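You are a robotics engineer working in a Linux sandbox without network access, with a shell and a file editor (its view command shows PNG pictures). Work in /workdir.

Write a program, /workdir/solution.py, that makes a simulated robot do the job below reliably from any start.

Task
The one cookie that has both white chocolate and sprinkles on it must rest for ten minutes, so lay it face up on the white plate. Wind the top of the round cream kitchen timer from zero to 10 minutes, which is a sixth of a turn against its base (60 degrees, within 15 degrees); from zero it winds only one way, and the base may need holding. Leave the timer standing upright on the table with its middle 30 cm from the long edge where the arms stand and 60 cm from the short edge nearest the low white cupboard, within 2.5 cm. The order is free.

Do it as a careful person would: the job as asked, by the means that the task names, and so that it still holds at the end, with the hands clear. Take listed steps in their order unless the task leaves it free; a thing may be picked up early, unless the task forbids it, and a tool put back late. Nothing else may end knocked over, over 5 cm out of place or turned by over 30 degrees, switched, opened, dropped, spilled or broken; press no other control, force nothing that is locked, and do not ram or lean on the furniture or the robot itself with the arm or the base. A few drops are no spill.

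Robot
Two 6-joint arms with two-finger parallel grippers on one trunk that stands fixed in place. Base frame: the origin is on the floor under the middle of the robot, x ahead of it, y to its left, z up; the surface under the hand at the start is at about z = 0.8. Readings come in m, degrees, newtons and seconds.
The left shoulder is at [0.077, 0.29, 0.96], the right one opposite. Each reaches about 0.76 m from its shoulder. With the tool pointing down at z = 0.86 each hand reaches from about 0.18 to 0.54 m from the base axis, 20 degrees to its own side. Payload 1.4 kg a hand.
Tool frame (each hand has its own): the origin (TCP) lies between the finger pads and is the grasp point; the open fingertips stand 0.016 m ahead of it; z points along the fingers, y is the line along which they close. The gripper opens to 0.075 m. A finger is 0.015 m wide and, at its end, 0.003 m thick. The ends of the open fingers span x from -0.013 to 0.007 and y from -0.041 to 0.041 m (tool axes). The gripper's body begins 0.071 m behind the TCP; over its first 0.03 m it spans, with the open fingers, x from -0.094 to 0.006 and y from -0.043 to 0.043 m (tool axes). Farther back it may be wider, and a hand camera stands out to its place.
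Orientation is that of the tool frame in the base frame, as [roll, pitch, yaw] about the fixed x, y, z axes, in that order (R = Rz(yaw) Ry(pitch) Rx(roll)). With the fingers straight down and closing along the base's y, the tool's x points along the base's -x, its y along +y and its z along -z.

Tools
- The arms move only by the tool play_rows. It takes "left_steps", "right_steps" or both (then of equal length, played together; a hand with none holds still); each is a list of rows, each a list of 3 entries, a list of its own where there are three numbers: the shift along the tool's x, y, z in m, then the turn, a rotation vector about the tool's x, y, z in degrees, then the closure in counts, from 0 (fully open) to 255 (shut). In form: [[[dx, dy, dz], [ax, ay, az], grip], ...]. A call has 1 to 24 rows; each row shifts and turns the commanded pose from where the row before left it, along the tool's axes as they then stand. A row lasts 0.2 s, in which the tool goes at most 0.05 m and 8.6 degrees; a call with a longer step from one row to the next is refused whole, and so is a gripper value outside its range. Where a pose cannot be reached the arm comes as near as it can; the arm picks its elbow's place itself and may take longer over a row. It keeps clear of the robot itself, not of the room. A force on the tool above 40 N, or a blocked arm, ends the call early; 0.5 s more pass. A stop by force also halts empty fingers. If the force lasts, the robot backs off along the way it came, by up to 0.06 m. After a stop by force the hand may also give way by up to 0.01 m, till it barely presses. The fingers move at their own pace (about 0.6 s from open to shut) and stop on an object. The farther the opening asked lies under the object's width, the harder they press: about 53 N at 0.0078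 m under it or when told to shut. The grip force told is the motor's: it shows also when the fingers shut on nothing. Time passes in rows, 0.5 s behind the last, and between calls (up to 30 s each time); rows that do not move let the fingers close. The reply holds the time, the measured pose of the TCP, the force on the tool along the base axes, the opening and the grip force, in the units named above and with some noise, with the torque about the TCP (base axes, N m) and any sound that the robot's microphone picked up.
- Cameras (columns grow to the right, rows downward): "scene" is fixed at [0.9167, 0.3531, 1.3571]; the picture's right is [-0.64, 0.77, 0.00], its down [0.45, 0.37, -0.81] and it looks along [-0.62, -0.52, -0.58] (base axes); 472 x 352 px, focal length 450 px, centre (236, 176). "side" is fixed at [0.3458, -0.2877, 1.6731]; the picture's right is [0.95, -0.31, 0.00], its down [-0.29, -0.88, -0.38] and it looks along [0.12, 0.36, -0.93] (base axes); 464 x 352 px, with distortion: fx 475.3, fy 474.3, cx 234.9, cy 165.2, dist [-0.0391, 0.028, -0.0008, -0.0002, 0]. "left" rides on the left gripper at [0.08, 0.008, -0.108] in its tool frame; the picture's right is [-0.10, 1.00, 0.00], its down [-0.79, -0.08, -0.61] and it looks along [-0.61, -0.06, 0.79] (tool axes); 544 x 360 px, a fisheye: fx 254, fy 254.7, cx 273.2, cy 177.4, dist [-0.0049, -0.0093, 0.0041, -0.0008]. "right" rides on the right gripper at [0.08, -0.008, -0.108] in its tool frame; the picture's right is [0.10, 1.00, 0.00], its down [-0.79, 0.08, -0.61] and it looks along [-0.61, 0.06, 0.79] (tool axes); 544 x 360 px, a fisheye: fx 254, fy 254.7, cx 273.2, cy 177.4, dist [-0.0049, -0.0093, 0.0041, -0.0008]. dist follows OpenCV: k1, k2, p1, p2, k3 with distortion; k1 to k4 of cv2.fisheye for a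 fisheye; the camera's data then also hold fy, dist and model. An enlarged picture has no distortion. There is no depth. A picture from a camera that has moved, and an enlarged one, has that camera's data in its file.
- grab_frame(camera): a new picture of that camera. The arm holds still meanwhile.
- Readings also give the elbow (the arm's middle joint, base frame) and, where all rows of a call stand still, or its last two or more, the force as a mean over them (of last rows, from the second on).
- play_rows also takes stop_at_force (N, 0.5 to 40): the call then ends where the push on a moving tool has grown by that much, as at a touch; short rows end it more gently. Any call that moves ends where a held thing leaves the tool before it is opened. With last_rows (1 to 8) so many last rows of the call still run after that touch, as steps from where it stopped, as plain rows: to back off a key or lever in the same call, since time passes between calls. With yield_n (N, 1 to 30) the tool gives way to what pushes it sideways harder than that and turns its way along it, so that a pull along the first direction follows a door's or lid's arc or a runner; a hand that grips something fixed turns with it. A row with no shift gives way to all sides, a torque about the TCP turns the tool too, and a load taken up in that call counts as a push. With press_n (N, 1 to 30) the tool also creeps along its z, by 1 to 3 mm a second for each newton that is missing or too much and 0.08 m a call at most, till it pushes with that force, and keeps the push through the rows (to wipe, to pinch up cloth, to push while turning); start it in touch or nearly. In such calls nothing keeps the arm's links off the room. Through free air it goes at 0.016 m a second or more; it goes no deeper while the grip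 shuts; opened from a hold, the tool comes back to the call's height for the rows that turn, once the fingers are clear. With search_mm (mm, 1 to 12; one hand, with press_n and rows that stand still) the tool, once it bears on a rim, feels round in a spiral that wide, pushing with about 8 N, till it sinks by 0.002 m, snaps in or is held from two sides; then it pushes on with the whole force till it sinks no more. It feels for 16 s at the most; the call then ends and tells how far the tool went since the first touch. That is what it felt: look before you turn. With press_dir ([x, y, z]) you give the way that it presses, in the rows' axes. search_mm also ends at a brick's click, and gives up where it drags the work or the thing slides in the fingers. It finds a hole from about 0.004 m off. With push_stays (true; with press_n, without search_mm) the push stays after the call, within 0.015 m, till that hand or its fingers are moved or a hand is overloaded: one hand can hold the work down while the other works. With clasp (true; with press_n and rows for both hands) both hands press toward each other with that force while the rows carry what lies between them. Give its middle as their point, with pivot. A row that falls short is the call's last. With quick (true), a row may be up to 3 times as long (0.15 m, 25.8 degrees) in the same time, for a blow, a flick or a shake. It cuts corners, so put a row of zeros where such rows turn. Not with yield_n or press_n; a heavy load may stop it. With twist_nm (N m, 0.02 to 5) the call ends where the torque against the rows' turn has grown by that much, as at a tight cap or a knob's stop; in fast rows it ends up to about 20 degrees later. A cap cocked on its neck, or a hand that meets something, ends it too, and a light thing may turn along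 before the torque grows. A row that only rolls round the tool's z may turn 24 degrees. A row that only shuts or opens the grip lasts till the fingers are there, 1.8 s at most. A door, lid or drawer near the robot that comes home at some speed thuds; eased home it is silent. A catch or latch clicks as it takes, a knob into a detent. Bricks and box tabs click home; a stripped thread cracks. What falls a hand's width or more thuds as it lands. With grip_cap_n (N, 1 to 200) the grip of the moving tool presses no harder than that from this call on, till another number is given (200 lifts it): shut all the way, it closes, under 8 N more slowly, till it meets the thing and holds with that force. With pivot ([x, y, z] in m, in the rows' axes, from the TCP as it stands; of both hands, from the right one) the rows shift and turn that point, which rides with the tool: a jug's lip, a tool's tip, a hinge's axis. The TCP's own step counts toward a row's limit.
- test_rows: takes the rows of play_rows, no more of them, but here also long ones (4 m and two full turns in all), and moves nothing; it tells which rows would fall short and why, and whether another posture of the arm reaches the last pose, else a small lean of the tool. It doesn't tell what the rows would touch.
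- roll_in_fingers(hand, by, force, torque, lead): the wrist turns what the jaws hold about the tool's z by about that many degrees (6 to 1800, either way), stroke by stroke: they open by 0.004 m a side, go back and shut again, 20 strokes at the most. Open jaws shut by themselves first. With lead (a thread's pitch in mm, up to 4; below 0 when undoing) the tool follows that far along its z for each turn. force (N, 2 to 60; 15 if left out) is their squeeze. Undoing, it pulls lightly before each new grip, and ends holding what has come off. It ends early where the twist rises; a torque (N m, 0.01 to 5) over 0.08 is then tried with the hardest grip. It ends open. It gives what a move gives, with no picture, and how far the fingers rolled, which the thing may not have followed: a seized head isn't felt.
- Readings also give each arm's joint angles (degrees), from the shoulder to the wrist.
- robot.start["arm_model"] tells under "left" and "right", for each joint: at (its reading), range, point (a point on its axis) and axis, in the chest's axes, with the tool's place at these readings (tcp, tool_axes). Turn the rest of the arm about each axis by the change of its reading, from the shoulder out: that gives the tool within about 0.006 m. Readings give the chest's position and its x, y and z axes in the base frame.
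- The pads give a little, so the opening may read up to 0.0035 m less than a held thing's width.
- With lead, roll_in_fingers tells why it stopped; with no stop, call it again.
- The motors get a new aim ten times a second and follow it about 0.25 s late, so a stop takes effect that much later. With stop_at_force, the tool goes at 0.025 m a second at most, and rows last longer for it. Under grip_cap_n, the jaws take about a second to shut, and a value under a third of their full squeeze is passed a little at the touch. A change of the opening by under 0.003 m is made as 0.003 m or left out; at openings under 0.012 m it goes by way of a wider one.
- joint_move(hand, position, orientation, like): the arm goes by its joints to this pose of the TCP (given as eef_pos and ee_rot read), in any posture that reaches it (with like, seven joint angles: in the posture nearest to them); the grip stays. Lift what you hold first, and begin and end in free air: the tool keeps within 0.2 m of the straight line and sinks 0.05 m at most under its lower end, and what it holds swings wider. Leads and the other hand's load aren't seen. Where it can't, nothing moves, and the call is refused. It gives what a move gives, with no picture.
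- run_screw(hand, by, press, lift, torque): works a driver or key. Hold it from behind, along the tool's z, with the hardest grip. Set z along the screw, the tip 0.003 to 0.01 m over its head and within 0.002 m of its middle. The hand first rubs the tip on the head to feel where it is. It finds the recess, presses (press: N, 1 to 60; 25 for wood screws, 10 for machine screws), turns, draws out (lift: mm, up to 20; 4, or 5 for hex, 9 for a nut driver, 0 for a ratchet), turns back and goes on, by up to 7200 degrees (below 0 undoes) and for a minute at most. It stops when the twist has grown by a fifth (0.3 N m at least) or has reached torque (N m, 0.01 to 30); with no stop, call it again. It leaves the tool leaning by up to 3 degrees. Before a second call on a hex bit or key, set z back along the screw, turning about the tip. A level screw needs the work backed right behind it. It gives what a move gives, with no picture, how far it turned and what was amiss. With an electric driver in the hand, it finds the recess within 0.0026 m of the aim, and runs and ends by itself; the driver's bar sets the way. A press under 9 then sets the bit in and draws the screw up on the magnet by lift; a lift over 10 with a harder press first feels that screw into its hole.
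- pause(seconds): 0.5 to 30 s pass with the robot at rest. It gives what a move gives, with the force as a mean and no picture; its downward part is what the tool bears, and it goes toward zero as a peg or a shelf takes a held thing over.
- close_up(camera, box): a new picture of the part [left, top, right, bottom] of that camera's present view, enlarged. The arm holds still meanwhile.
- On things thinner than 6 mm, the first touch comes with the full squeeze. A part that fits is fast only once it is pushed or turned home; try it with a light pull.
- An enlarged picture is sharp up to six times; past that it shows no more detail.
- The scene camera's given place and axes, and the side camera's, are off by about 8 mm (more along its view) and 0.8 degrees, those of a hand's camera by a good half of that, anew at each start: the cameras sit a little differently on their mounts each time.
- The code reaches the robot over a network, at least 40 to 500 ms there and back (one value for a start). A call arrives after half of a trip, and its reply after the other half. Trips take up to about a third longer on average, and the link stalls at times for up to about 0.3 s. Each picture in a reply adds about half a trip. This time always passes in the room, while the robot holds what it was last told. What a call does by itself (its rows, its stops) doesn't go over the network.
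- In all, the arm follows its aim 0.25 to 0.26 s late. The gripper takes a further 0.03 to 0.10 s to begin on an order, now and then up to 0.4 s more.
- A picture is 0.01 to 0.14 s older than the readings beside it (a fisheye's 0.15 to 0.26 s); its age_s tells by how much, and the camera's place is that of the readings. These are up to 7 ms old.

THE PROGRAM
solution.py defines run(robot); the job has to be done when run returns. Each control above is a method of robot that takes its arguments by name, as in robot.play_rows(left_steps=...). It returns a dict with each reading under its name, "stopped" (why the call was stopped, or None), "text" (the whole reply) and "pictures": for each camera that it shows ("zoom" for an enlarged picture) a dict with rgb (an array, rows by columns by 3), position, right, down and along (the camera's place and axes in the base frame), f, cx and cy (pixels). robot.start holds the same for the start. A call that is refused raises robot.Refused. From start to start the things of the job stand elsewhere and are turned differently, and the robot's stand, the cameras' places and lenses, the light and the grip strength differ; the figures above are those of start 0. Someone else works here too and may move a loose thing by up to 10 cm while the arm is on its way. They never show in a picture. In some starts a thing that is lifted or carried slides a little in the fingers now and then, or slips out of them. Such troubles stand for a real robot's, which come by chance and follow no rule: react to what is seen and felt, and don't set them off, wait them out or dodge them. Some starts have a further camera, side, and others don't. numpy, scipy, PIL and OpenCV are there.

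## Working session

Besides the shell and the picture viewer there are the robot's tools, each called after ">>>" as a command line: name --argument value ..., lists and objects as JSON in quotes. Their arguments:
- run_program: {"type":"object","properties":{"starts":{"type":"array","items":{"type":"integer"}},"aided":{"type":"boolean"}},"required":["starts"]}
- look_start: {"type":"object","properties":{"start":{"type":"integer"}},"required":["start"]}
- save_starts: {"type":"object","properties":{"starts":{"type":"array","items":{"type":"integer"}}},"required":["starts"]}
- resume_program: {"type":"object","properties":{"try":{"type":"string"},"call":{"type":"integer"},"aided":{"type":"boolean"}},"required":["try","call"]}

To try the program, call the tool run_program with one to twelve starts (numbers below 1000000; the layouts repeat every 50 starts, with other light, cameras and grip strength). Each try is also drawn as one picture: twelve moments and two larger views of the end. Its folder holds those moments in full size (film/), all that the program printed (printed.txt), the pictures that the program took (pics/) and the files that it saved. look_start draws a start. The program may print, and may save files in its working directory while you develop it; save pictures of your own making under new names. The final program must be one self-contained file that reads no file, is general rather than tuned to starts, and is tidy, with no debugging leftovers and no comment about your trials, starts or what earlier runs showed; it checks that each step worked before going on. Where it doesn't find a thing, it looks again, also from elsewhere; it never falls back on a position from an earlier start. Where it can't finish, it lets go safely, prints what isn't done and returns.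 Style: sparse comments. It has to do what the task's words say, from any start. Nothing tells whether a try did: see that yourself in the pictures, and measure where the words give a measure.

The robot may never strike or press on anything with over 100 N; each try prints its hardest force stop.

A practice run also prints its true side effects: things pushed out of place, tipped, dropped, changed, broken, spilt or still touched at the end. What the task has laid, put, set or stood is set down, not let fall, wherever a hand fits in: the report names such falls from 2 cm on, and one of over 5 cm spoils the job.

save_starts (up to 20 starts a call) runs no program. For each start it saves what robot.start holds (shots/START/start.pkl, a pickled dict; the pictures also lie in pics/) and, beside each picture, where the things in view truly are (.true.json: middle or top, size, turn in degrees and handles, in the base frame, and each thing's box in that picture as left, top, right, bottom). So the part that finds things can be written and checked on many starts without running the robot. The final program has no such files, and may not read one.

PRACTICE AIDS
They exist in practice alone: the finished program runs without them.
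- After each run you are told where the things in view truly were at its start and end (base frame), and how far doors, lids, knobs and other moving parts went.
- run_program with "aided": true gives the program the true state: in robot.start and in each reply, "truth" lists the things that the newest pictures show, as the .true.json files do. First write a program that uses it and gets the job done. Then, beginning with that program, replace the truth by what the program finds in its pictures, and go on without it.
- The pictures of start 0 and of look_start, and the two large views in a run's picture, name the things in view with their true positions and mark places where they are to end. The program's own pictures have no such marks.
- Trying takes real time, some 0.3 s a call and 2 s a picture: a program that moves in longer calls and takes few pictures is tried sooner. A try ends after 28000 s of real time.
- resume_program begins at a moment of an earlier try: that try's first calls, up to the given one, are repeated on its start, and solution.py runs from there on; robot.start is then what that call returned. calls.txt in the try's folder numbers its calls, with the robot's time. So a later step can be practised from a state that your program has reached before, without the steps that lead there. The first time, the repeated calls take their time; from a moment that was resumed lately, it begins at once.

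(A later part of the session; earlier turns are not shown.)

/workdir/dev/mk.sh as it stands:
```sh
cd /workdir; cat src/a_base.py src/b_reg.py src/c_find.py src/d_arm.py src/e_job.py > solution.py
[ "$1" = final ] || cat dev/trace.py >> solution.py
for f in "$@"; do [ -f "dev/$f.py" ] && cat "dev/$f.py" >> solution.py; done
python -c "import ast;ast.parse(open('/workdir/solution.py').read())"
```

```bash
cd /workdir && sed -n 850,1261p solution.py
```

```text
    def close_up(self, view, point, radius):
        """An enlarged picture of what lies round this point, or None if it is not in view."""
        middle, size = view.project(point), np.array(view.rgb.shape[1::-1])
        if (middle < 0).any() or (middle >= size).any():
            return None
        half = max(view.f[0] * radius / np.linalg.norm(point - view.pos), 20)
        box = np.r_[(middle - half).clip(0), np.minimum(middle + half, size)].astype(int).tolist()
        zoom = View(self.robot.close_up(camera=view.camera, box=box)['pictures']['zoom'], view.camera)
        zoom.pos, zoom.R = view.pos, view.R @ view.given_R.T @ zoom.R
        return zoom

    def lookouts(self, arm, aside):
        for (x, y, z), heading, tilt in LOOKOUTS:
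            y, heading = (y + 0.03 * aside) * arm.sign, (heading + 15 * aside) * arm.sign
            arm.move(np.array([x, y, z]), tool_axes(heading, tilt))
            yield
        arm.park()

    def survey(self):
        """Ties the pictures of both hands and the scene camera together, and measures from the table's edges."""
        shots, aside = [], next(self.asides)
        for arm in self.arms:
            shots.append([arm.picture() for _ in self.lookouts(arm, aside)])
            arm.find_mount(shots[-1])
        scene = self.scene()
        fits = [rough_fits([arm.mounted(view) for view in own], scene) for arm, own in zip(self.arms, shots)]
        if not all(fits):
            raise Setback("the hands' pictures do not fit the scene camera's")
        views, errors = zip(*fits[0], *fits[1], (scene, np.zeros(6)))

        def samples(arm, errors):
            return [(view.levers, error) for view, error in zip(views, errors) if view.camera == arm.side]

        def prior(x):
            rests = np.vstack([fit_offsets(samples(arm, x))[1] for arm in self.arms]) / spread_of(0.3, 0.002)
            return np.r_[rests.ravel(), x[:-1, 3:].ravel() / 0.005, x[-1] / spread_of(0.8, 0.008)]

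        errors = adjust(views, errors, prior)
        posed = [view.moved(error) for view, error in zip(views, errors)]
        found = table_corner(posed)
        if not found:
            raise Setback('the edges of the table were not found')
        for arm in self.arms:
            for sample in samples(arm, errors):
                arm.learn(*sample)
        self.scene_error, self.pattern = errors[-1], mosaic(posed)
        corner, slant = found
        self.goal = corner + FROM_LONG_EDGE * toward(slant) + FROM_SHORT_EDGE * toward(slant + 90)
        self.area = corner[0], corner[0] + 0.68, corner[1], corner[1] + 0.88

    def sight_timer(self, view, guess):
        """The timer's foot and its enlarged picture, if it stands about there."""
        zoom = self.close_up(view, guess + UP * 0.035, 0.056)
        if zoom:
            likeness, foot = fit_timer(zoom, guess, 0.002 if view.camera == 'scene' else 0.008)
            if likeness > 0.45:
                return foot, zoom
        return None

    def find_timer(self, view):
        guesses = pale_discs(view, self.area, 0.029, 0.055, 0.04)
        if self.timer is not None:
            guesses = [self.timer] + sorted(guesses, key=lambda guess: apart(guess, self.timer) > 0.13)
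        for guess in sorted(guesses, key=self.doubted):
            seen = self.sight_timer(view, guess)
            if seen:
                foot, zoom = seen
                self.zero = zero_likeness(zoom, foot).argmax()
                return np.r_[foot[:2], TABLE_Z]
        return None

    def find_plate(self, view):
        found = pale_discs(view, self.area, PLATE_RADIUS, PLATE_HEIGHT, 0.28)
        return found[0] if found else None

    def sight_plate(self, view):
        """The plate's middle, if it shows near its last place from under a hand."""
        found = pale_discs(view, around(self.plate, 0.23), PLATE_RADIUS, PLATE_HEIGHT, 0.3, half=True)
        return next((place for place in found if apart(place, self.plate) < 0.12), None)

    def on_floor(self, point):
        """The point, at the height of the table or the plate there."""
        out = math.inf if self.plate is None else apart(point, self.plate)
        return np.r_[point[:2], TABLE_Z + (plate_height(out) if out < PLATE_RADIUS + 0.01 else 0)]

    def sight_cookie(self, view, guess, plain, like=0.0):
        """The middle of the cookie, if about there its topping is that plain and its whole face that like."""
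        zoom = self.close_up(view, guess, 0.06)
        if zoom:
            points, rim, topping = cookie_scores(zoom, around(guess, 0.06), 0.001, guess[2])
            topping = cv2.dilate(topping, np.ones((9, 9)))
            for plain, like in ((plain, like), (0.1, 0.33)):  # glare bleaches the topping but leaves the pattern
                fits = np.where((topping > plain) & (apart(points, guess) < 0.025), np.nan_to_num(rim), 0)
                middle = np.r_[points.reshape(-1, 3)[fits.argmax(), :2], guess[2]]
                if fits.max() > 0.15 and (not like or cookie_likeness(zoom, middle) > like):
                    return middle
        return None

    def find_cookie(self, view):
        self.cookie_seen_from = view.pos
        if self.cookie is not None and not self.doubted(self.cookie):
            seen = self.sight_cookie(view, self.on_floor(self.cookie), 0.22)
            if seen is not None:
                return seen
        points, rim, topping = cookie_scores(view, self.area, 0.002, TABLE_Z + 0.002)
        for guess in sorted(peaks(np.minimum(rim * 0.7, topping), points, 0.11, 0.03)[:4], key=self.doubted):
            seen = self.sight_cookie(view, self.on_floor(guess), 0.25, 0.23)
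            if seen is not None:
                return seen
        return None

    def views(self):
        for aside in (0, -1, 1):
            yield self.scene()
            for arm in self.arms:
                for _ in self.lookouts(arm, aside):
                    yield self.look(arm)

    def find_things(self):
        """Looks with the scene camera and, for what that doesn't show, with the hands."""
        missing = {'plate': self.find_plate, 'timer': self.find_timer, 'cookie': self.find_cookie}
        for view in self.views():
            for name, find in list(missing.items()):
                place = find(view)
                if place is not None:
                    setattr(self, name, place)
                    del missing[name]
            if missing.keys() <= self.lost:
                break
        for arm in self.arms:
            arm.park()
        for name in missing.keys() - self.lost:
            print(f'The {name} was not found.')
        self.lost = set(missing)

    # Handling

    def obstacles(self, *names):
        sizes = {'timer': (TIMER_RADIUS, TIMER_HEIGHT), 'plate': (PLATE_RADIUS, PLATE_HEIGHT),
                 'cookie': (COOKIE_RADIUS, COOKIE_HEIGHT)}
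        return [(getattr(self, name), *sizes[name]) for name in names]

    def ways(self, arms, spot, slack, *beside):
        """The usable ways onto a spot; those like one that has failed there cost more."""
        things, failed = self.obstacles(*beside), self.failures(spot)
        return [way._replace(cost=way.cost + 3 * sum(map(way.resembles, failed)))
                for arm in arms for way in grasps(arm, spot, slack, things)]

    def dial_ways(self, arms, foot, slack):
        return self.ways(arms, foot + UP * DIAL_GRIP, slack, 'plate', 'cookie')

    def meet_timer(self, arm):
        """Sights the timer from the hand, and reckons the hand's place from it until the next look."""
        seen = self.sight_timer(self.look(arm), self.timer)
        if not seen or apart(seen[0], self.timer) > 0.025:
            raise Setback('the timer is no longer where it was')
        arm.sighted[3:] += self.timer - seen[0]
        return seen

    def take_timer(self, way):
        """Closes in on the dial by sight and grips it. Gives the way, which may change at the edge of reach."""
        arm = way.arm
        self.failed.append(way)
        arm.glide(*way.hover())
        for back in (0.035, 0, 0):
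            self.meet_timer(arm)
            if arm.room(*way.stance(way.spot)) < 8:
                way = cheapest(filter(way.resembles, self.dial_ways([arm], self.timer, DIAL_SLACK)))
                if not way:
                    raise Setback('the timer cannot be reached from this side')
            arm.settle(*way.stance(way.spot + (UP / 3 - toward(way.heading)) * back),
                       within=0.004 if back else 0.0025, step=0.012)
        arm.fingers(0, cap=45)
        if abs(arm.opening - 0.059) > 0.007:
            raise Setback('the fingers did not close on the dial')
        self.failed.clear()
        return way

    def release(self, arm, opening=OPEN):
        arm.fingers(opening)
        pos, R = arm.pose()
        arm.move(np.r_[pos[:2] - 0.03 * R[:2, 2], HOVER_Z + 0.02], R, 0.015)
        arm.grip = 0

    def carry_timer(self):
        """Stands the timer at its place, turning its mark toward the left arm as far as that comes easily."""
        def turn_cost(by):
            off = abs(wrap(self.zero + self.wound + by - azimuth(self.left.foot - self.goal)))
            return ((off - 40).clip(0) / 40) ** 2 + (by / 150) ** 2

        if apart(self.cookie, self.goal) < 0.08 or apart(self.plate, self.goal) < PLATE_RADIUS + TIMER_RADIUS:
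            raise Blocked('the place for the timer is not free')
        puts = self.dial_ways(self.arms, self.goal, 0)
        pair = easiest(self.dial_ways(self.arms, self.timer, DIAL_SLACK), puts, 0, turn_cost)
        if not pair:
            raise Blocked('the timer is out of reach')
        take = self.take_timer(pair[0])
        take, put = easiest([take], puts, 4, turn_cost) or pair
        arm, short = take.arm, apart(take.spot, self.timer)
        over_plate = distance_to_line(self.plate, self.timer, self.goal) < PLATE_RADIUS + TIMER_RADIUS
        lift = UP * (0.034 if over_plate or take.tilt > 55 else 0.018)
        self.read_at = None
        pos, R = arm.pose()
        arm.settle(pos + lift, R, within=0.005, step=0.007)
        pos, R = put.stance(put.spot - toward(put.heading) * short)
        arm.glide(pos + lift, R)
        self.timer = self.goal
        seen = self.sight_timer(self.look(arm), self.goal + lift)
        if seen:
            pos = arm.pose()[0] + self.goal - seen[0]
        arm.touch_down(pos, R)
        self.release(arm)

    def take_cookie(self, way):
        """Closes in by sight, rests the fingertips on either side of the cookie and pinches it."""
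        arm, across = way.arm, toward(way.heading + 90)

        def sighted(plain=0.1, within=0.025):
            seen = self.sight_cookie(self.look(arm), self.cookie, plain)
            if seen is None or apart(seen, self.cookie) > within:
                raise Setback('the cookie is no longer where it was')
            return seen

        self.failed.append(way)
        arm.glide(*way.hover())
        # The hand sees it at a slant, which tells its bearing well and its distance badly.
        cookie = self.cookie + across * (across @ (sighted(0.18, 0.018) - self.cookie))
        arm.settle(*way.stance(cookie + UP * 0.022), within=0.004, step=0.012)
        sighted()
        arm.touch_down(*way.stance(cookie))
        if way.tilt < 40:  # with more lean the camera is now too low to see the topping
            sighted()
        if arm.pose()[0][2] > way.stance(cookie)[0][2] + 0.005:
            raise Setback('something is under the fingers')
        arm.pinch(0.058, 0.047)
        if not arm.holding():
            raise Setback('the fingers did not close on the cookie')
        self.failed.clear()
        return cookie

    def range_cookie(self):
        """Finds how high the cookie lies: at which point of the first line of sight a hand sees it too."""
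        way = cheapest(self.ways(self.arms, self.cookie, 0, 'timer'))
        if not way:
            raise Blocked('the cookie is out of reach')
        way.arm.glide(*way.hover())
        view, ray = self.look(way.arm), self.cookie_seen_from - self.cookie
        guesses = [self.cookie + ray / ray[2] * (TABLE_Z + height - self.cookie[2])
                   for height in np.arange(0, 0.025, 0.004)]
        fits = [(guess, self.sight_cookie(view, guess, 0.18)) for guess in guesses]
        fits = [fit for fit in fits if fit[1] is not None]
        way.arm.park()
        if not fits:
            self.failed.append(way)
            raise Setback('the cookie is no longer where it was')
        return min(fits, key=lambda fit: apart(*fit))[0]

    def slide_cookie(self):
        """Pushes the cookie from the plate's rim toward its middle, with the fingertips just clear of the plate."""
        outward = toward(azimuth(self.cookie - self.plate))
        spots = [self.plate + outward * out + UP * (plate_height(out + 0.008) + 0.003)
                 for out in np.linspace(apart(self.cookie, self.plate) + COOKIE_RADIUS + 0.025, 0.04, 8)]
        things = self.obstacles('timer')
        way = cheapest(way._replace(cost=way.cost + awkwardness(way._replace(spot=spots[-1]), things))
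                       for way in self.ways(self.arms, spots[0], 0, 'timer'))
        if not way:
            raise Blocked("the plate's rim is out of reach")
        self.failed.append(way)
        way.arm.glide(*way.hover())
        self.look(way.arm)
        way.arm.fingers(0.02)
        for spot in [spots[0] + UP * 0.02] + spots:
            way.arm.settle(*way.stance(spot), within=0.003, step=0.01)
        self.release(way.arm, 0.02)

    def lay_cookie(self):
        def easiest_with(takes):
            arms = [arm for arm in self.arms if any(take.arm is arm for take in takes)]
            pair = easiest(takes, self.ways(arms, self.plate + UP * PLATE_FLOOR, 0.02, 'timer'), 24,
                           lambda by: (by / 100) ** 2)
            if not pair:
                raise Blocked('no hand can bring the cookie to the plate')
            return pair

        if apart(self.cookie, self.plate) < PLATE_RADIUS + 0.045:
            self.cookie = self.range_cookie()
            if apart(self.cookie, self.plate) < PLATE_RADIUS + 0.007 and self.cookie[2] > TABLE_Z + 0.002:
                return self.slide_cookie()
        take, put = easiest_with(self.ways(self.arms, self.cookie, 0, 'timer', 'plate'))
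        arm = take.arm
        cookie = self.take_cookie(take)
        high = TABLE_Z + PLATE_HEIGHT + 0.013
        arm.settle(*take.stance(np.r_[cookie[:2], high]), within=0.005, step=0.007)
        if not arm.holding():
            raise Setback('the cookie has come loose in the fingers')
        for _ in range(3):
            dip = COOKIE_RADIUS * math.sin(math.radians(abs(put.tilt - take.tilt)))
            arm.glide(*put.stance(np.r_[put.spot[:2], high + dip]))
            plate = self.sight_plate(self.scene())
            if plate is None:
                plate = self.sight_plate(self.look(arm))
            if plate is None or apart(plate, self.plate) < 0.012:
                break
            self.plate = plate
            put = easiest_with([take])[1]
        self.cookie = put.spot
        arm.touch_down(*put.stance(put.spot))
        self.release(arm, arm.opening + 0.01)

    def read_dial(self):
        """Reads how far the dial is wound, from a side that shows the mark on the base. False if no side does."""
        arm = self.left
        ways = [Way(0, arm, self.timer, heading, tilt) for heading in range(-120, 121, 10) for tilt in (30, 40, 50)]
        ways = [way for way in ways if arm.room(*way.hover()) > 10]
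        mark = self.zero + self.wound
        while ways:
            way = min(ways, key=lambda w: max(abs(wrap(w.heading + 180 - mark)), 20) + w.tilt / 10
                      + abs(wrap(w.heading - azimuth(self.timer - arm.foot))) / 10)
            ways = [other for other in ways if abs(other.heading - way.heading) > 45]
            arm.glide(*way.hover())
            foot, zoom = self.meet_timer(arm)
            mark_seen = find_mark(zoom, foot)
            if mark_seen is not None:
                readings = np.arange(-8, 112)
                zeros = (round(mark_seen) - readings) % 360
                best = zero_likeness(zoom, foot)[zeros].argmax()
                self.zero, self.wound, self.read_at = zeros[best], readings[best], self.clock()
                return True
        return False

    def twist_dial(self, by):
        """Turns the dial clockwise. The hand presses down meanwhile, so that the table holds the base."""
        arm, things = self.left, self.obstacles('plate', 'cookie')
        way = cheapest(way._replace(cost=way.cost + awkwardness(way._replace(heading=way.heading - by), things))
                       for way in self.dial_ways([arm], self.timer, 0))
        if not way:
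            raise Blocked('there is no room to wind the timer')
        self.take_timer(way)
        self.zero, self.wound, self.read_at = self.zero - by, self.wound + by, None
        pos, R = arm.pose()
        sweep = by + math.copysign(GIVE, by)
        turns = [turn(-UP * math.radians(angle)) for angle in np.linspace(0, sweep, math.ceil(abs(sweep) / 12) + 1)]
        path = [(self.timer + Q @ (pos - self.timer), Q @ R, PRESS) for Q in turns]
        arm.bear_down(path + [path[-1], (*path[-1][:2], 0)])
        self.release(arm)

    def wind(self):
        for _ in range(4):
            if not self.read_dial():
                self.zero = azimuth(self.timer - self.left.foot) - self.wound  # the mark must be on the far side
                return self.carry_timer()
            if abs(self.wound - WINDING) <= 7:
                return
            self.twist_dial(WINDING - self.wound)

    def let_go(self):
        """Sets down what a hand still holds, opens it and takes it away."""
        for arm in self.arms:
            if arm.grip:
                arm.read(self.robot.pause(seconds=1))
                pos, R = arm.pose()
                if arm.opening > 0.045:
                    with contextlib.suppress(Setback):
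                        arm.touch_down(np.r_[pos[:2], TABLE_Z], R)
                self.release(arm)
            arm.park()

    def review(self):
        """Looks at the table and notes what is left to do. Gives those steps whose things are in sight."""
        self.let_go()
        if self.goal is None:
            self.survey()
        self.find_things()
        if any(getattr(self, name) is None for name in self.lost):
            return []
        showing = 0 if self.read_at is None else self.wound - RUN_DOWN * (self.clock() - self.read_at)
        done = {STAND: apart(self.timer, self.goal) < (0.012 if self.wound > 30 else 0.009),
                LAY: apart(self.cookie, self.plate) < 0.04,
                WIND: abs(showing - 60) <= 10}
        self.todo = [step for step in done if not done[step] or NEEDS[step] & self.lost]
        return [step for step in self.todo if not NEEDS[step] & self.lost]

    def work(self):
        """Looks anew after each step and goes on with one that is left. One that keeps failing lets the others by."""
        actions = {STAND: self.carry_timer, LAY: self.lay_cookie, WIND: self.wind}
        blocked, tries = [], collections.Counter()
        for _ in range(20):
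            try:
                steps = [step for step in self.review() if step not in blocked]
                if not steps:
                    return
                step = min(steps, key=lambda step: tries[step] // 5)
                tries[step] += 1
                actions[step]()
                blocked = []
            except Blocked as reason:
                print(f'Cannot {step} now: {reason}.')
                blocked.append(step)
            except Setback as setback:
                print(f'Looking again: {setback}.')


def run(robot):
    job = Job(robot)
    try:
        job.work()
    except robot.Refused as refusal:
        print(f'A call was refused: {refusal}')
    with contextlib.suppress(Setback, robot.Refused):
        job.let_go()
    print(f'Not done: {", ".join(job.todo)}.' if job.todo else 'Done.')
```

```bash
cd /workdir && sh dev/mk.sh && wc -l solution.py
```

```text
1314 solution.py
```

>>> run_program --starts '[184,185,186,187,188,189,201,270,329,214,264,212]'

```text
start 184: the program ran to its end; ended at 349 s after 185 calls; force stops 0; side effects: none; picture: runs/087_start184/film.png
truly, at the start (base frame, m): sprinkled dipped cookie middle [0.449, -0.096, 0.804], turned 75.0 degrees; side plate middle [0.644, -0.111, 0.81], turned 98.0 degrees; dial middle [0.659, 0.091, 0.848], turned to 0.0 degrees (shut 0.0, open 355.0); kitchen timer middle [0.659, 0.091, 0.817], turned 34.0 degrees; pine work table top [0.77, 0.35, 0.8], turned -90.0 degrees; bent silver twist tie middle [0.427, -0.287, 0.801]; pen middle [0.6, -0.4, 0.805], turned -2.0 degrees; cream gift card middle [0.58, -0.325, 0.8], turned -4.0 degrees; pink twist tie middle [0.58, -0.257, 0.801]; gold twist tie middle [0.58, -0.236, 0.801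]
truly, at the end (base frame, m): sprinkled dipped cookie middle [0.644, -0.114, 0.81], turned 65.0 degrees; side plate middle [0.644, -0.111, 0.81], turned 98.0 degrees; dial middle [0.535, 0.17, 0.848], turned to 61.9 degrees (shut 0.0, open 355.0); kitchen timer middle [0.535, 0.17, 0.817], turned -33.0 degrees; pine work table top [0.77, 0.35, 0.8], turned -90.0 degrees; bent silver twist tie middle [0.427, -0.287, 0.801]; cream gift card middle [0.58, -0.325, 0.8], turned -4.0 degrees; pen middle [0.6, -0.4, 0.805], turned -2.0 degrees; pink twist tie middle [0.58, -0.257, 0.801]; small glass bowl of sprinkles middle [0.613, 0.377, 0.815], turned -90.0 degrees; gold twist tie middle [0.58, -0.236, 0.801]
truly, parts that move: dial turns from 0 (shut) to 355 (open) degrees: 0 at the start, 0 to 64.4 on the way, 61.9 at the end; peg jaw turns from 0 (shut) to 14 (open) degrees: -0 at the start, -0 to -0 on the way, -0 at the end
Done.

start 185: the program ran to its end; ended at 324 s after 180 calls; force stops 0; side effects: none; picture: runs/087_start185/film.png
truly, at the start (base frame, m): sprinkled dipped cookie middle [0.396, -0.161, 0.804], turned 112.0 degrees; side plate middle [0.557, -0.13, 0.81], turned 75.0 degrees; dial middle [0.436, 0.063, 0.848], turned to 0.0 degrees (shut 0.0, open 355.0); kitchen timer middle [0.436, 0.063, 0.817], turned 157.0 degrees; pine work table top [0.72, 0.3, 0.8], turned -90.0 degrees; bent silver twist tie middle [0.377, -0.337, 0.801]; gold twist tie middle [0.53, -0.286, 0.801]; pink twist tie middle [0.53, -0.307, 0.801]; cream gift card middle [0.53, -0.375, 0.8], turned -4.0 degrees; small steel spoon middle [0.606, 0.174, 0.805], turned -102.0 degrees; small glass bowl of sprinkles middle [0.563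, 0.327, 0.815], turned -90.0 degrees; pen middle [0.55, -0.45, 0.805], turned -2.0 degrees; near right dipped cookie middle [0.615, 0.26, 0.804], turned -90.0 degrees; sheet of baking paper middle [0.62, 0.294, 0.8], its own corners [[0.477, 0.373, 0.8], [0.478, 0.214, 0.8], [0.763, 0.215, 0.8], [0.762, 0.374, 0.8]], 100% lying open; far right dipped cookie middle [0.68, 0.251, 0.804], turned -90.0 degrees; pink gift card middle [0.72, -0.355, 0.8], turned -86.0 degrees
truly, at the end (base frame, m): sprinkled dipped cookie middle [0.554, -0.127, 0.81], turned 107.0 degrees; side plate middle [0.557, -0.13, 0.81], turned 75.0 degrees; dial middle [0.48, 0.12, 0.848], turned to 62.4 degrees (shut 0.0, open 355.0); kitchen timer middle [0.48, 0.12, 0.817], turned -166.0 degrees; pine work table top [0.72, 0.3, 0.8], turned -90.0 degrees; bent silver twist tie middle [0.377, -0.337, 0.801]; cream gift card middle [0.53, -0.375, 0.8], turned -4.0 degrees; pink twist tie middle [0.53, -0.307, 0.801]; gold twist tie middle [0.53, -0.286, 0.801]; pen middle [0.55, -0.45, 0.805], turned -2.0 degrees; small glass bowl of sprinkles middle [0.563, 0.327, 0.815], turned -90.0 degrees; stirring spoon middle [0.475, 0.63, 0.807], turned -82.0 degrees; sheet of baking paper middle [0.62, 0.294, 0.8], its own corners [[0.477, 0.373, 0.8], [0.478, 0.214, 0.8], [0.763, 0.215, 0.8], [0.762, 0.374, 0.8]], 100% lying open; near right dipped cookie middle [0.615, 0.26, 0.804], turned -90.0 degrees
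truly, parts that move: dial turns from 0 (shut) to 355 (open) degrees: 0 at the start, 0 to 64.3 on the way, 62.4 at the end
Done.

start 186: the program ran to its end; ended at 342 s after 182 calls; force stops 0; side effects: none; picture: runs/087_start186/film.png
truly, at the start (base frame, m): sprinkled dipped cookie middle [0.315, -0.122, 0.804], turned 103.0 degrees; side plate middle [0.61, -0.062, 0.81], turned -96.0 degrees; dial middle [0.439, 0.013, 0.848], turned to 0.0 degrees (shut 0.0, open 355.0); kitchen timer middle [0.439, 0.013, 0.817], turned -130.0 degrees; pine work table top [0.72, 0.35, 0.8], turned -90.0 degrees; bent silver twist tie middle [0.377, -0.287, 0.801]; small steel spoon middle [0.606, 0.224, 0.805], turned -102.0 degrees; gold twist tie middle [0.53, -0.236, 0.801]; pink twist tie middle [0.53, -0.257, 0.801]; small glass bowl of sprinkles middle [0.563, 0.377, 0.815], turned -90.0 degrees; near right dipped cookie middle [0.615, 0.31, 0.804], turned -90.0 degrees; cream gift card middle [0.53, -0.325, 0.8], turned -4.0 degrees; sheet of baking paper middle [0.62, 0.344, 0.8], its own corners [[0.477, 0.423, 0.8], [0.478, 0.264, 0.8], [0.763, 0.265, 0.8], [0.762, 0.424, 0.8]], 100% lying open
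truly, at the end (base frame, m): sprinkled dipped cookie middle [0.609, -0.053, 0.81], turned 93.0 degrees; side plate middle [0.61, -0.062, 0.81], turned -96.0 degrees; dial middle [0.481, 0.168, 0.848], turned to 61.9 degrees (shut 0.0, open 355.0); kitchen timer middle [0.481, 0.168, 0.817], turned -111.0 degrees; pine work table top [0.72, 0.35, 0.8], turned -90.0 degrees; bent silver twist tie middle [0.377, -0.287, 0.801]; cream gift card middle [0.53, -0.325, 0.8], turned -4.0 degrees; pen middle [0.55, -0.4, 0.805], turned -2.0 degrees; pink twist tie middle [0.53, -0.257, 0.801]; small glass bowl of sprinkles middle [0.563, 0.377, 0.815], turned -90.0 degrees; gold twist tie middle [0.53, -0.236, 0.801]; stirring spoon middle [0.475, 0.68, 0.807], turned -82.0 degrees; near right dipped cookie middle [0.615, 0.31, 0.804], turned -90.0 degrees; sheet of baking paper middle [0.62, 0.344, 0.8], its own corners [[0.477, 0.423, 0.8], [0.478, 0.264, 0.8], [0.763, 0.265, 0.8], [0.762, 0.424, 0.8]], 100% lying open; small steel spoon middle [0.606, 0.224, 0.805], turned -102.0 degrees
truly, parts that move: dial turns from 0 (shut) to 355 (open) degrees: 0 at the start, 0 to 64 on the way, 61.9 at the end
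Done.

start 187: the program ran to its end; ended at 321 s after 197 calls; force stops 0; side effects: none; picture: runs/087_start187/film.png
truly, at the start (base frame, m): sprinkled dipped cookie middle [0.39, 0.012, 0.804], turned -166.0 degrees; side plate middle [0.594, -0.085, 0.81], turned 92.0 degrees; dial middle [0.584, 0.126, 0.848], turned to 0.0 degrees (shut 0.0, open 355.0); kitchen timer middle [0.584, 0.126, 0.817], turned 83.0 degrees; pine work table top [0.77, 0.35, 0.8], turned -90.0 degrees; bent silver twist tie middle [0.427, -0.287, 0.801]; gold twist tie middle [0.58, -0.236, 0.801]; pink twist tie middle [0.58, -0.256, 0.801]; cream gift card middle [0.58, -0.325, 0.8], turned -4.0 degrees; small glass bowl of sprinkles middle [0.613, 0.377, 0.815], turned -90.0 degrees; small steel spoon middle [0.656, 0.224, 0.805], turned -102.0 degrees
truly, at the end (base frame, m): sprinkled dipped cookie middle [0.595, -0.078, 0.81], turned 176.0 degrees; side plate middle [0.594, -0.085, 0.81], turned 92.0 degrees; dial middle [0.528, 0.166, 0.848], turned to 62.9 degrees (shut 0.0, open 355.0); kitchen timer middle [0.528, 0.166, 0.817], turned -175.0 degrees; pine work table top [0.77, 0.35, 0.8], turned -90.0 degrees; bent silver twist tie middle [0.427, -0.287, 0.801]; cream gift card middle [0.58, -0.325, 0.8], turned -4.0 degrees; pen middle [0.6, -0.4, 0.805], turned -2.0 degrees; pink twist tie middle [0.58, -0.256, 0.801]; gold twist tie middle [0.58, -0.236, 0.801]; small glass bowl of sprinkles middle [0.613, 0.377, 0.815], turned -90.0 degrees
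truly, parts that move: dial turns from 0 (shut) to 355 (open) degrees: 0 at the start, 0 to 64.6 on the way, 62.9 at the end
Looking again: the cookie is no longer where it was.
Done.

start 188: the program ran to its end; ended at 317 s after 175 calls; force stops 0; side effects: none; picture: runs/087_start188/film.png
truly, at the start (base frame, m): sprinkled dipped cookie middle [0.427, -0.117, 0.804], turned -24.0 degrees; side plate middle [0.68, -0.131, 0.81], turned -10.0 degrees; dial middle [0.568, 0.06, 0.848], turned to 0.0 degrees (shut 0.0, open 355.0); kitchen timer middle [0.568, 0.06, 0.817], turned 23.0 degrees; pine work table top [0.82, 0.35, 0.8], turned -90.0 degrees; bent silver twist tie middle [0.477, -0.287, 0.801]; pen middle [0.65, -0.4, 0.805], turned -2.0 degrees; cream gift card middle [0.63, -0.325, 0.8], turned -4.0 degrees
truly, at the end (base frame, m): sprinkled dipped cookie middle [0.682, -0.133, 0.81], turned -35.0 degrees; side plate middle [0.68, -0.131, 0.81], turned -10.0 degrees; dial middle [0.58, 0.167, 0.848], turned to 61.8 degrees (shut 0.0, open 355.0); kitchen timer middle [0.58, 0.167, 0.817], turned -47.0 degrees; pine work table top [0.82, 0.35, 0.8], turned -90.0 degrees; bent silver twist tie middle [0.477, -0.287, 0.801]
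truly, parts that move: dial turns from 0 (shut) to 355 (open) degrees: 0 at the start, 0 to 64.1 on the way, 61.8 at the end; peg jaw turns from 0 (shut) to 14 (open) degrees: -0 at the start, -0 to -0 on the way, -0 at the end
Done.

start 189: the program ran to its end; ended at 294 s after 179 calls; force stops 0; side effects: none; picture: runs/087_start189/film.png
truly, at the start (base frame, m): sprinkled dipped cookie middle [0.545, -0.157, 0.804], turned -97.0 degrees; side plate middle [0.68, -0.14, 0.81], turned -90.0 degrees; dial middle [0.604, 0.017, 0.848], turned to 0.0 degrees (shut 0.0, open 355.0); kitchen timer middle [0.604, 0.017, 0.817], turned 84.0 degrees; pine work table top [0.82, 0.35, 0.8], turned -90.0 degrees; bent silver twist tie middle [0.477, -0.287, 0.801]; pen middle [0.65, -0.4, 0.805], turned -2.0 degrees; cream gift card middle [0.63, -0.325, 0.8], turned -4.0 degrees
truly, at the end (base frame, m): sprinkled dipped cookie middle [0.681, -0.136, 0.81], turned -98.0 degrees; side plate middle [0.68, -0.14, 0.81], turned -90.0 degrees; dial middle [0.58, 0.167, 0.848], turned to 62.9 degrees (shut 0.0, open 355.0); kitchen timer middle [0.58, 0.167, 0.817], turned -173.0 degrees; pine work table top [0.82, 0.35, 0.8], turned -90.0 degrees; bent silver twist tie middle [0.477, -0.287, 0.801]
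truly, parts that move: dial turns from 0 (shut) to 355 (open) degrees: 0 at the start, 0 to 64.7 on the way, 62.9 at the end; peg jaw turns from 0 (shut) to 14 (open) degrees: -0 at the start, -0 to -0 on the way, -0 at the end
Done.

start 201: the program ran to its end; ended at 331 s after 176 calls; force stops 0; side effects: none; picture: runs/087_start201/film.png
truly, at the start (base frame, m): sprinkled dipped cookie middle [0.372, -0.178, 0.804], turned 147.0 degrees; side plate middle [0.624, -0.167, 0.81], turned 115.0 degrees; dial middle [0.533, 0.002, 0.848], turned to 0.0 degrees (shut 0.0, open 355.0); kitchen timer middle [0.533, 0.002, 0.817], turned -66.0 degrees; pine work table top [0.77, 0.3, 0.8], turned -90.0 degrees; bent silver twist tie middle [0.427, -0.337, 0.801]; gold twist tie middle [0.58, -0.286, 0.801]; pink twist tie middle [0.58, -0.307, 0.801]; small steel spoon middle [0.656, 0.174, 0.805], turned -102.0 degrees; small glass bowl of sprinkles middle [0.613, 0.327, 0.815], turned -90.0 degrees; cream gift card middle [0.58, -0.375, 0.8], turned -4.0 degrees; near right dipped cookie middle [0.665, 0.26, 0.804], turned -90.0 degrees; sheet of baking paper middle [0.67, 0.294, 0.8], its own corners [[0.527, 0.373, 0.8], [0.528, 0.214, 0.8], [0.813, 0.215, 0.8], [0.812, 0.374, 0.8]], 100% lying open
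truly, at the end (base frame, m): sprinkled dipped cookie middle [0.623, -0.163, 0.81], turned 138.0 degrees; side plate middle [0.624, -0.167, 0.81], turned 115.0 degrees; dial middle [0.532, 0.118, 0.848], turned to 61.9 degrees (shut 0.0, open 355.0); kitchen timer middle [0.532, 0.118, 0.817], turned -66.0 degrees; pine work table top [0.77, 0.3, 0.8], turned -90.0 degrees; bent silver twist tie middle [0.427, -0.337, 0.801]; cream gift card middle [0.58, -0.375, 0.8], turned -4.0 degrees; pink twist tie middle [0.58, -0.307, 0.801]; gold twist tie middle [0.58, -0.286, 0.801]; stirring spoon middle [0.525, 0.63, 0.807], turned -82.0 degrees; pen middle [0.6, -0.45, 0.805], turned -2.0 degrees; small glass bowl of sprinkles middle [0.613, 0.327, 0.815], turned -90.0 degrees
truly, parts that move: dial turns from 0 (shut) to 355 (open) degrees: 0 at the start, 0 to 64.2 on the way, 61.9 at the end
Done.

start 270: the program ran to its end; ended at 293 s after 179 calls; force stops 0; side effects: none; picture: runs/087_start270/film.png
truly, at the start (base frame, m): sprinkled dipped cookie middle [0.312, -0.03, 0.804], turned 177.0 degrees; side plate middle [0.595, -0.139, 0.81], turned -7.0 degrees; dial middle [0.451, 0.07, 0.848], turned to 0.0 degrees (shut 0.0, open 355.0); kitchen timer middle [0.451, 0.07, 0.817], turned 76.0 degrees; pine work table top [0.72, 0.35, 0.8], turned -90.0 degrees; bent silver twist tie middle [0.377, -0.287, 0.801]; gold twist tie middle [0.53, -0.236, 0.801]; pink twist tie middle [0.53, -0.257, 0.801]; cream gift card middle [0.53, -0.325, 0.8], turned -4.0 degrees; small steel spoon middle [0.606, 0.224, 0.805], turned -102.0 degrees; small glass bowl of sprinkles middle [0.563, 0.377, 0.815], turned -90.0 degrees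; near right dipped cookie middle [0.615, 0.31, 0.804], turned -90.0 degrees; pen middle [0.55, -0.4, 0.805], turned -2.0 degrees; sheet of baking paper middle [0.62, 0.344, 0.8], its own corners [[0.477, 0.423, 0.8], [0.478, 0.264, 0.8], [0.763, 0.265, 0.8], [0.762, 0.424, 0.8]], 100% lying open
truly, at the end (base frame, m): sprinkled dipped cookie middle [0.599, -0.148, 0.81], turned 167.0 degrees; side plate middle [0.595, -0.139, 0.81], turned -7.0 degrees; dial middle [0.48, 0.172, 0.848], turned to 63.0 degrees (shut 0.0, open 355.0); kitchen timer middle [0.48, 0.172, 0.817], turned -174.0 degrees; pine work table top [0.72, 0.35, 0.8], turned -90.0 degrees; bent silver twist tie middle [0.377, -0.287, 0.801]; cream gift card middle [0.53, -0.325, 0.8], turned -4.0 degrees; small glass bowl of sprinkles middle [0.563, 0.377, 0.815], turned -90.0 degrees; pen middle [0.55, -0.4, 0.805], turned -2.0 degrees; pink twist tie middle [0.53, -0.257, 0.801]; gold twist tie middle [0.53, -0.236, 0.801]; stirring spoon middle [0.475, 0.68, 0.807], turned -82.0 degrees; near right dipped cookie middle [0.615, 0.31, 0.804], turned -90.0 degrees; sheet of baking paper middle [0.62, 0.344, 0.8], its own corners [[0.477, 0.423, 0.8], [0.478, 0.264, 0.8], [0.763, 0.265, 0.8], [0.762, 0.424, 0.8]], 100% lying open; small steel spoon middle [0.606, 0.224, 0.805], turned -102.0 degrees
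truly, parts that move: dial turns from 0 (shut) to 355 (open) degrees: 0 at the start, 0 to 64.7 on the way, 63 at the end; peg jaw turns from 0 (shut) to 14 (open) degrees: -0 at the start, -0 to -0 on the way, -0 at the end; peg jaw turns from 0 (shut) to 14 (open) degrees: -0 at the start, -0 to -0 on the way, -0 at the end; peg jaw turns from 0 (shut) to 14 (open) degrees: -0 at the start, -0 to -0 on the way, -0 at the end
Done.

start 329: the program ran to its end; ended at 376 s after 226 calls; force stops 0; side effects: none; picture: runs/087_start329/film.png
truly, at the start (base frame, m): sprinkled dipped cookie middle [0.407, 0.068, 0.804], turned 143.0 degrees; side plate middle [0.61, -0.059, 0.81], turned 85.0 degrees; dial middle [0.68, 0.107, 0.848], turned to 0.0 degrees (shut 0.0, open 355.0); kitchen timer middle [0.68, 0.107, 0.817], turned 26.0 degrees; pine work table top [0.77, 0.4, 0.8], turned -90.0 degrees; bent silver twist tie middle [0.427, -0.237, 0.801]; gold twist tie middle [0.58, -0.186, 0.801]; pink twist tie middle [0.58, -0.207, 0.801]; cream gift card middle [0.58, -0.275, 0.8], turned -4.0 degrees; small steel spoon middle [0.656, 0.274, 0.805], turned -102.0 degrees
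truly, at the end (base frame, m): sprinkled dipped cookie middle [0.608, -0.052, 0.81], turned 130.0 degrees; side plate middle [0.61, -0.059, 0.81], turned 85.0 degrees; dial middle [0.536, 0.221, 0.848], turned to 62.6 degrees (shut 0.0, open 355.0); kitchen timer middle [0.536, 0.221, 0.817], turned -31.0 degrees; pine work table top [0.77, 0.4, 0.8], turned -90.0 degrees; bent silver twist tie middle [0.427, -0.237, 0.801]; cream gift card middle [0.58, -0.275, 0.8], turned -4.0 degrees; pen middle [0.6, -0.35, 0.805], turned -2.0 degrees; small glass bowl of sprinkles middle [0.613, 0.427, 0.815], turned -90.0 degrees; pink twist tie middle [0.58, -0.207, 0.801]; gold twist tie middle [0.58, -0.186, 0.801]
truly, parts that move: dial turns from 0 (shut) to 355 (open) degrees: 0 at the start, 0 to 64.7 on the way, 62.6 at the end
Looking again: the left arm was stopped: stopped in row 4 (left hand): the held thing left the tool; the commanded pose is now the measured one.
Done.

start 214: the program ran to its end; ended at 360 s after 224 calls; force stops 0; side effects: none; picture: runs/087_start214/film.png
truly, at the start (base frame, m): sprinkled dipped cookie middle [0.421, 0.056, 0.804], turned 59.0 degrees; side plate middle [0.605, 0.003, 0.81], turned 86.0 degrees; dial middle [0.726, 0.143, 0.848], turned to 0.0 degrees (shut 0.0, open 355.0); kitchen timer middle [0.726, 0.143, 0.817], turned 8.0 degrees; pine work table top [0.82, 0.4, 0.8], turned -90.0 degrees; bent silver twist tie middle [0.477, -0.237, 0.801]; gold twist tie middle [0.63, -0.186, 0.801]; pink twist tie middle [0.63, -0.207, 0.801]
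truly, at the end (base frame, m): sprinkled dipped cookie middle [0.603, 0.009, 0.81], turned 54.0 degrees; side plate middle [0.605, 0.003, 0.81], turned 86.0 degrees; dial middle [0.588, 0.221, 0.848], turned to 55.8 degrees (shut 0.0, open 355.0); kitchen timer middle [0.588, 0.221, 0.817], turned -42.0 degrees; pine work table top [0.82, 0.4, 0.8], turned -90.0 degrees; bent silver twist tie middle [0.477, -0.237, 0.801]
truly, parts that move: dial turns from 0 (shut) to 355 (open) degrees: 0 at the start, 0 to 57.9 on the way, 55.8 at the end
Looking again: the cookie is no longer where it was.
Done.

start 264: the program ran to its end; ended at 308 s after 195 calls; force stops 0; side effects: none; picture: runs/087_start264/film.png
truly, at the start (base frame, m): sprinkled dipped cookie middle [0.421, 0.056, 0.804], turned 59.0 degrees; side plate middle [0.605, 0.003, 0.81], turned 86.0 degrees; dial middle [0.726, 0.143, 0.848], turned to 0.0 degrees (shut 0.0, open 355.0); kitchen timer middle [0.726, 0.143, 0.817], turned 8.0 degrees; pine work table top [0.82, 0.4, 0.8], turned -90.0 degrees; bent silver twist tie middle [0.477, -0.237, 0.801]; gold twist tie middle [0.63, -0.186, 0.801]; pink twist tie middle [0.63, -0.207, 0.801]; small glass bowl of sprinkles middle [0.663, 0.427, 0.815], turned -90.0 degrees; small steel spoon middle [0.706, 0.274, 0.805], turned -102.0 degrees
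truly, at the end (base frame, m): sprinkled dipped cookie middle [0.61, 0.008, 0.81], turned 53.0 degrees; side plate middle [0.605, 0.003, 0.81], turned 86.0 degrees; dial middle [0.59, 0.22, 0.848], turned to 56.2 degrees (shut 0.0, open 355.0); kitchen timer middle [0.59, 0.22, 0.817], turned -42.0 degrees; pine work table top [0.82, 0.4, 0.8], turned -90.0 degrees; bent silver twist tie middle [0.477, -0.237, 0.801]
truly, parts that move: dial turns from 0 (shut) to 355 (open) degrees: 0 at the start, 0 to 58.2 on the way, 56.2 at the end
Done.

start 212: the program ran to its end; ended at 483 s after 251 calls; force stops 0; side effects: none; picture: runs/087_start212/film.png
truly, at the start (base frame, m): sprinkled dipped cookie middle [0.424, -0.104, 0.804], turned -99.0 degrees; side plate middle [0.695, -0.188, 0.81], turned 89.0 degrees; dial middle [0.568, 0.002, 0.848], turned to 0.0 degrees (shut 0.0, open 355.0); kitchen timer middle [0.568, 0.002, 0.817], turned -54.0 degrees; pine work table top [0.82, 0.3, 0.8], turned -90.0 degrees; bent silver twist tie middle [0.477, -0.337, 0.801]; small glass bowl of sprinkles middle [0.663, 0.327, 0.815], turned -90.0 degrees; small steel spoon middle [0.706, 0.174, 0.805], turned -102.0 degrees
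truly, at the end (base frame, m): sprinkled dipped cookie middle [0.694, -0.187, 0.81], turned -107.0 degrees; side plate middle [0.695, -0.188, 0.81], turned 89.0 degrees; dial middle [0.581, 0.128, 0.848], turned to 62.0 degrees (shut 0.0, open 355.0); kitchen timer middle [0.581, 0.128, 0.817], turned -63.0 degrees; pine work table top [0.82, 0.3, 0.8], turned -90.0 degrees; bent silver twist tie middle [0.477, -0.337, 0.801]; cream gift card middle [0.63, -0.375, 0.8], turned -4.0 degrees
truly, parts that move: dial turns from 0 (shut) to 355 (open) degrees: 0 at the start, 0 to 64.4 on the way, 62 at the end; peg jaw turns from 0 (shut) to 14 (open) degrees: -0 at the start, -0 to -0 on the way, -0 at the end; peg jaw turns from 0 (shut) to 14 (open) degrees: -0 at the start, -0 to -0 on the way, -0 at the end; peg jaw turns from 0 (shut) to 14 (open) degrees: -0 at the start, -0 to -0 on the way, -0 at the end
Looking again: the timer is no longer where it was.
Done.
```

```bash
cd /workdir && grep -l -i -E "Traceback|Error" runs/*/printed.txt | head -40; for f in $(grep -l -i -E "Traceback" runs/*/printed.txt); do echo $f; tail -n 2 $f | cut -c1-200; done; ls runs | tail -n 14; ls runs/087_start329
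```

```text
runs/008_start18/printed.txt
runs/029_start0/printed.txt
runs/033_start5/printed.txt
runs/064_start101/printed.txt
runs/064_start105/printed.txt
runs/064_start152/printed.txt
runs/064_start173/printed.txt
runs/064_start178/printed.txt
runs/064_start209/printed.txt
runs/064_start212/printed.txt
runs/064_start35/printed.txt
runs/064_start65/printed.txt
runs/064_start71/printed.txt
runs/064_start78/printed.txt
runs/064_start88/printed.txt
runs/008_start18/printed.txt
Refused: it found no way there; nothing moved
runs/029_start0/printed.txt
                                                                   ~~~~~^^^^^^^^^^
KeyError: 'time_s'
runs/033_start5/printed.txt
Refused: -11 is not a number from 0 to 255
runs/064_start101/printed.txt
                                                                                              ~~~^^^^
IndexError: list index out of range
runs/064_start105/printed.txt
                                                                                              ~~~^^^^
IndexError: list index out of range
runs/064_start152/printed.txt
                                                                                              ~~~^^^^
IndexError: list index out of range
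runs/064_start173/printed.txt
                                                                                              ~~~^^^^
IndexError: list index out of range
runs/064_start178/printed.txt
                                                                                              ~~~^^^^
IndexError: list index out of range
runs/064_start209/printed.txt
                                                                                              ~~~^^^^
IndexError: list index out of range
runs/064_start212/printed.txt
                                                                                              ~~~^^^^
IndexError: list index out of range
runs/064_start35/printed.txt
                                                                                              ~~~^^^^
IndexError: list index out of range
runs/064_start65/printed.txt
                                                                                              ~~~^^^^
IndexError: list index out of range
runs/064_start71/printed.txt
                                                                                              ~~~^^^^
IndexError: list index out of range
runs/064_start78/printed.txt
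                                                                                              ~~~^^^^
IndexError: list index out of range
runs/064_start88/printed.txt
                                                                                              ~~~^^^^
IndexError: list index out of range
086_start182
086_start183
087_start184
087_start185
087_start186
087_start187
087_start188
087_start189
087_start201
087_start212
087_start214
087_start264
087_start270
087_start329
calls.txt
film
film.png
log.pkl
pics
printed.txt
solution.py
trace.txt
views.pkl
```

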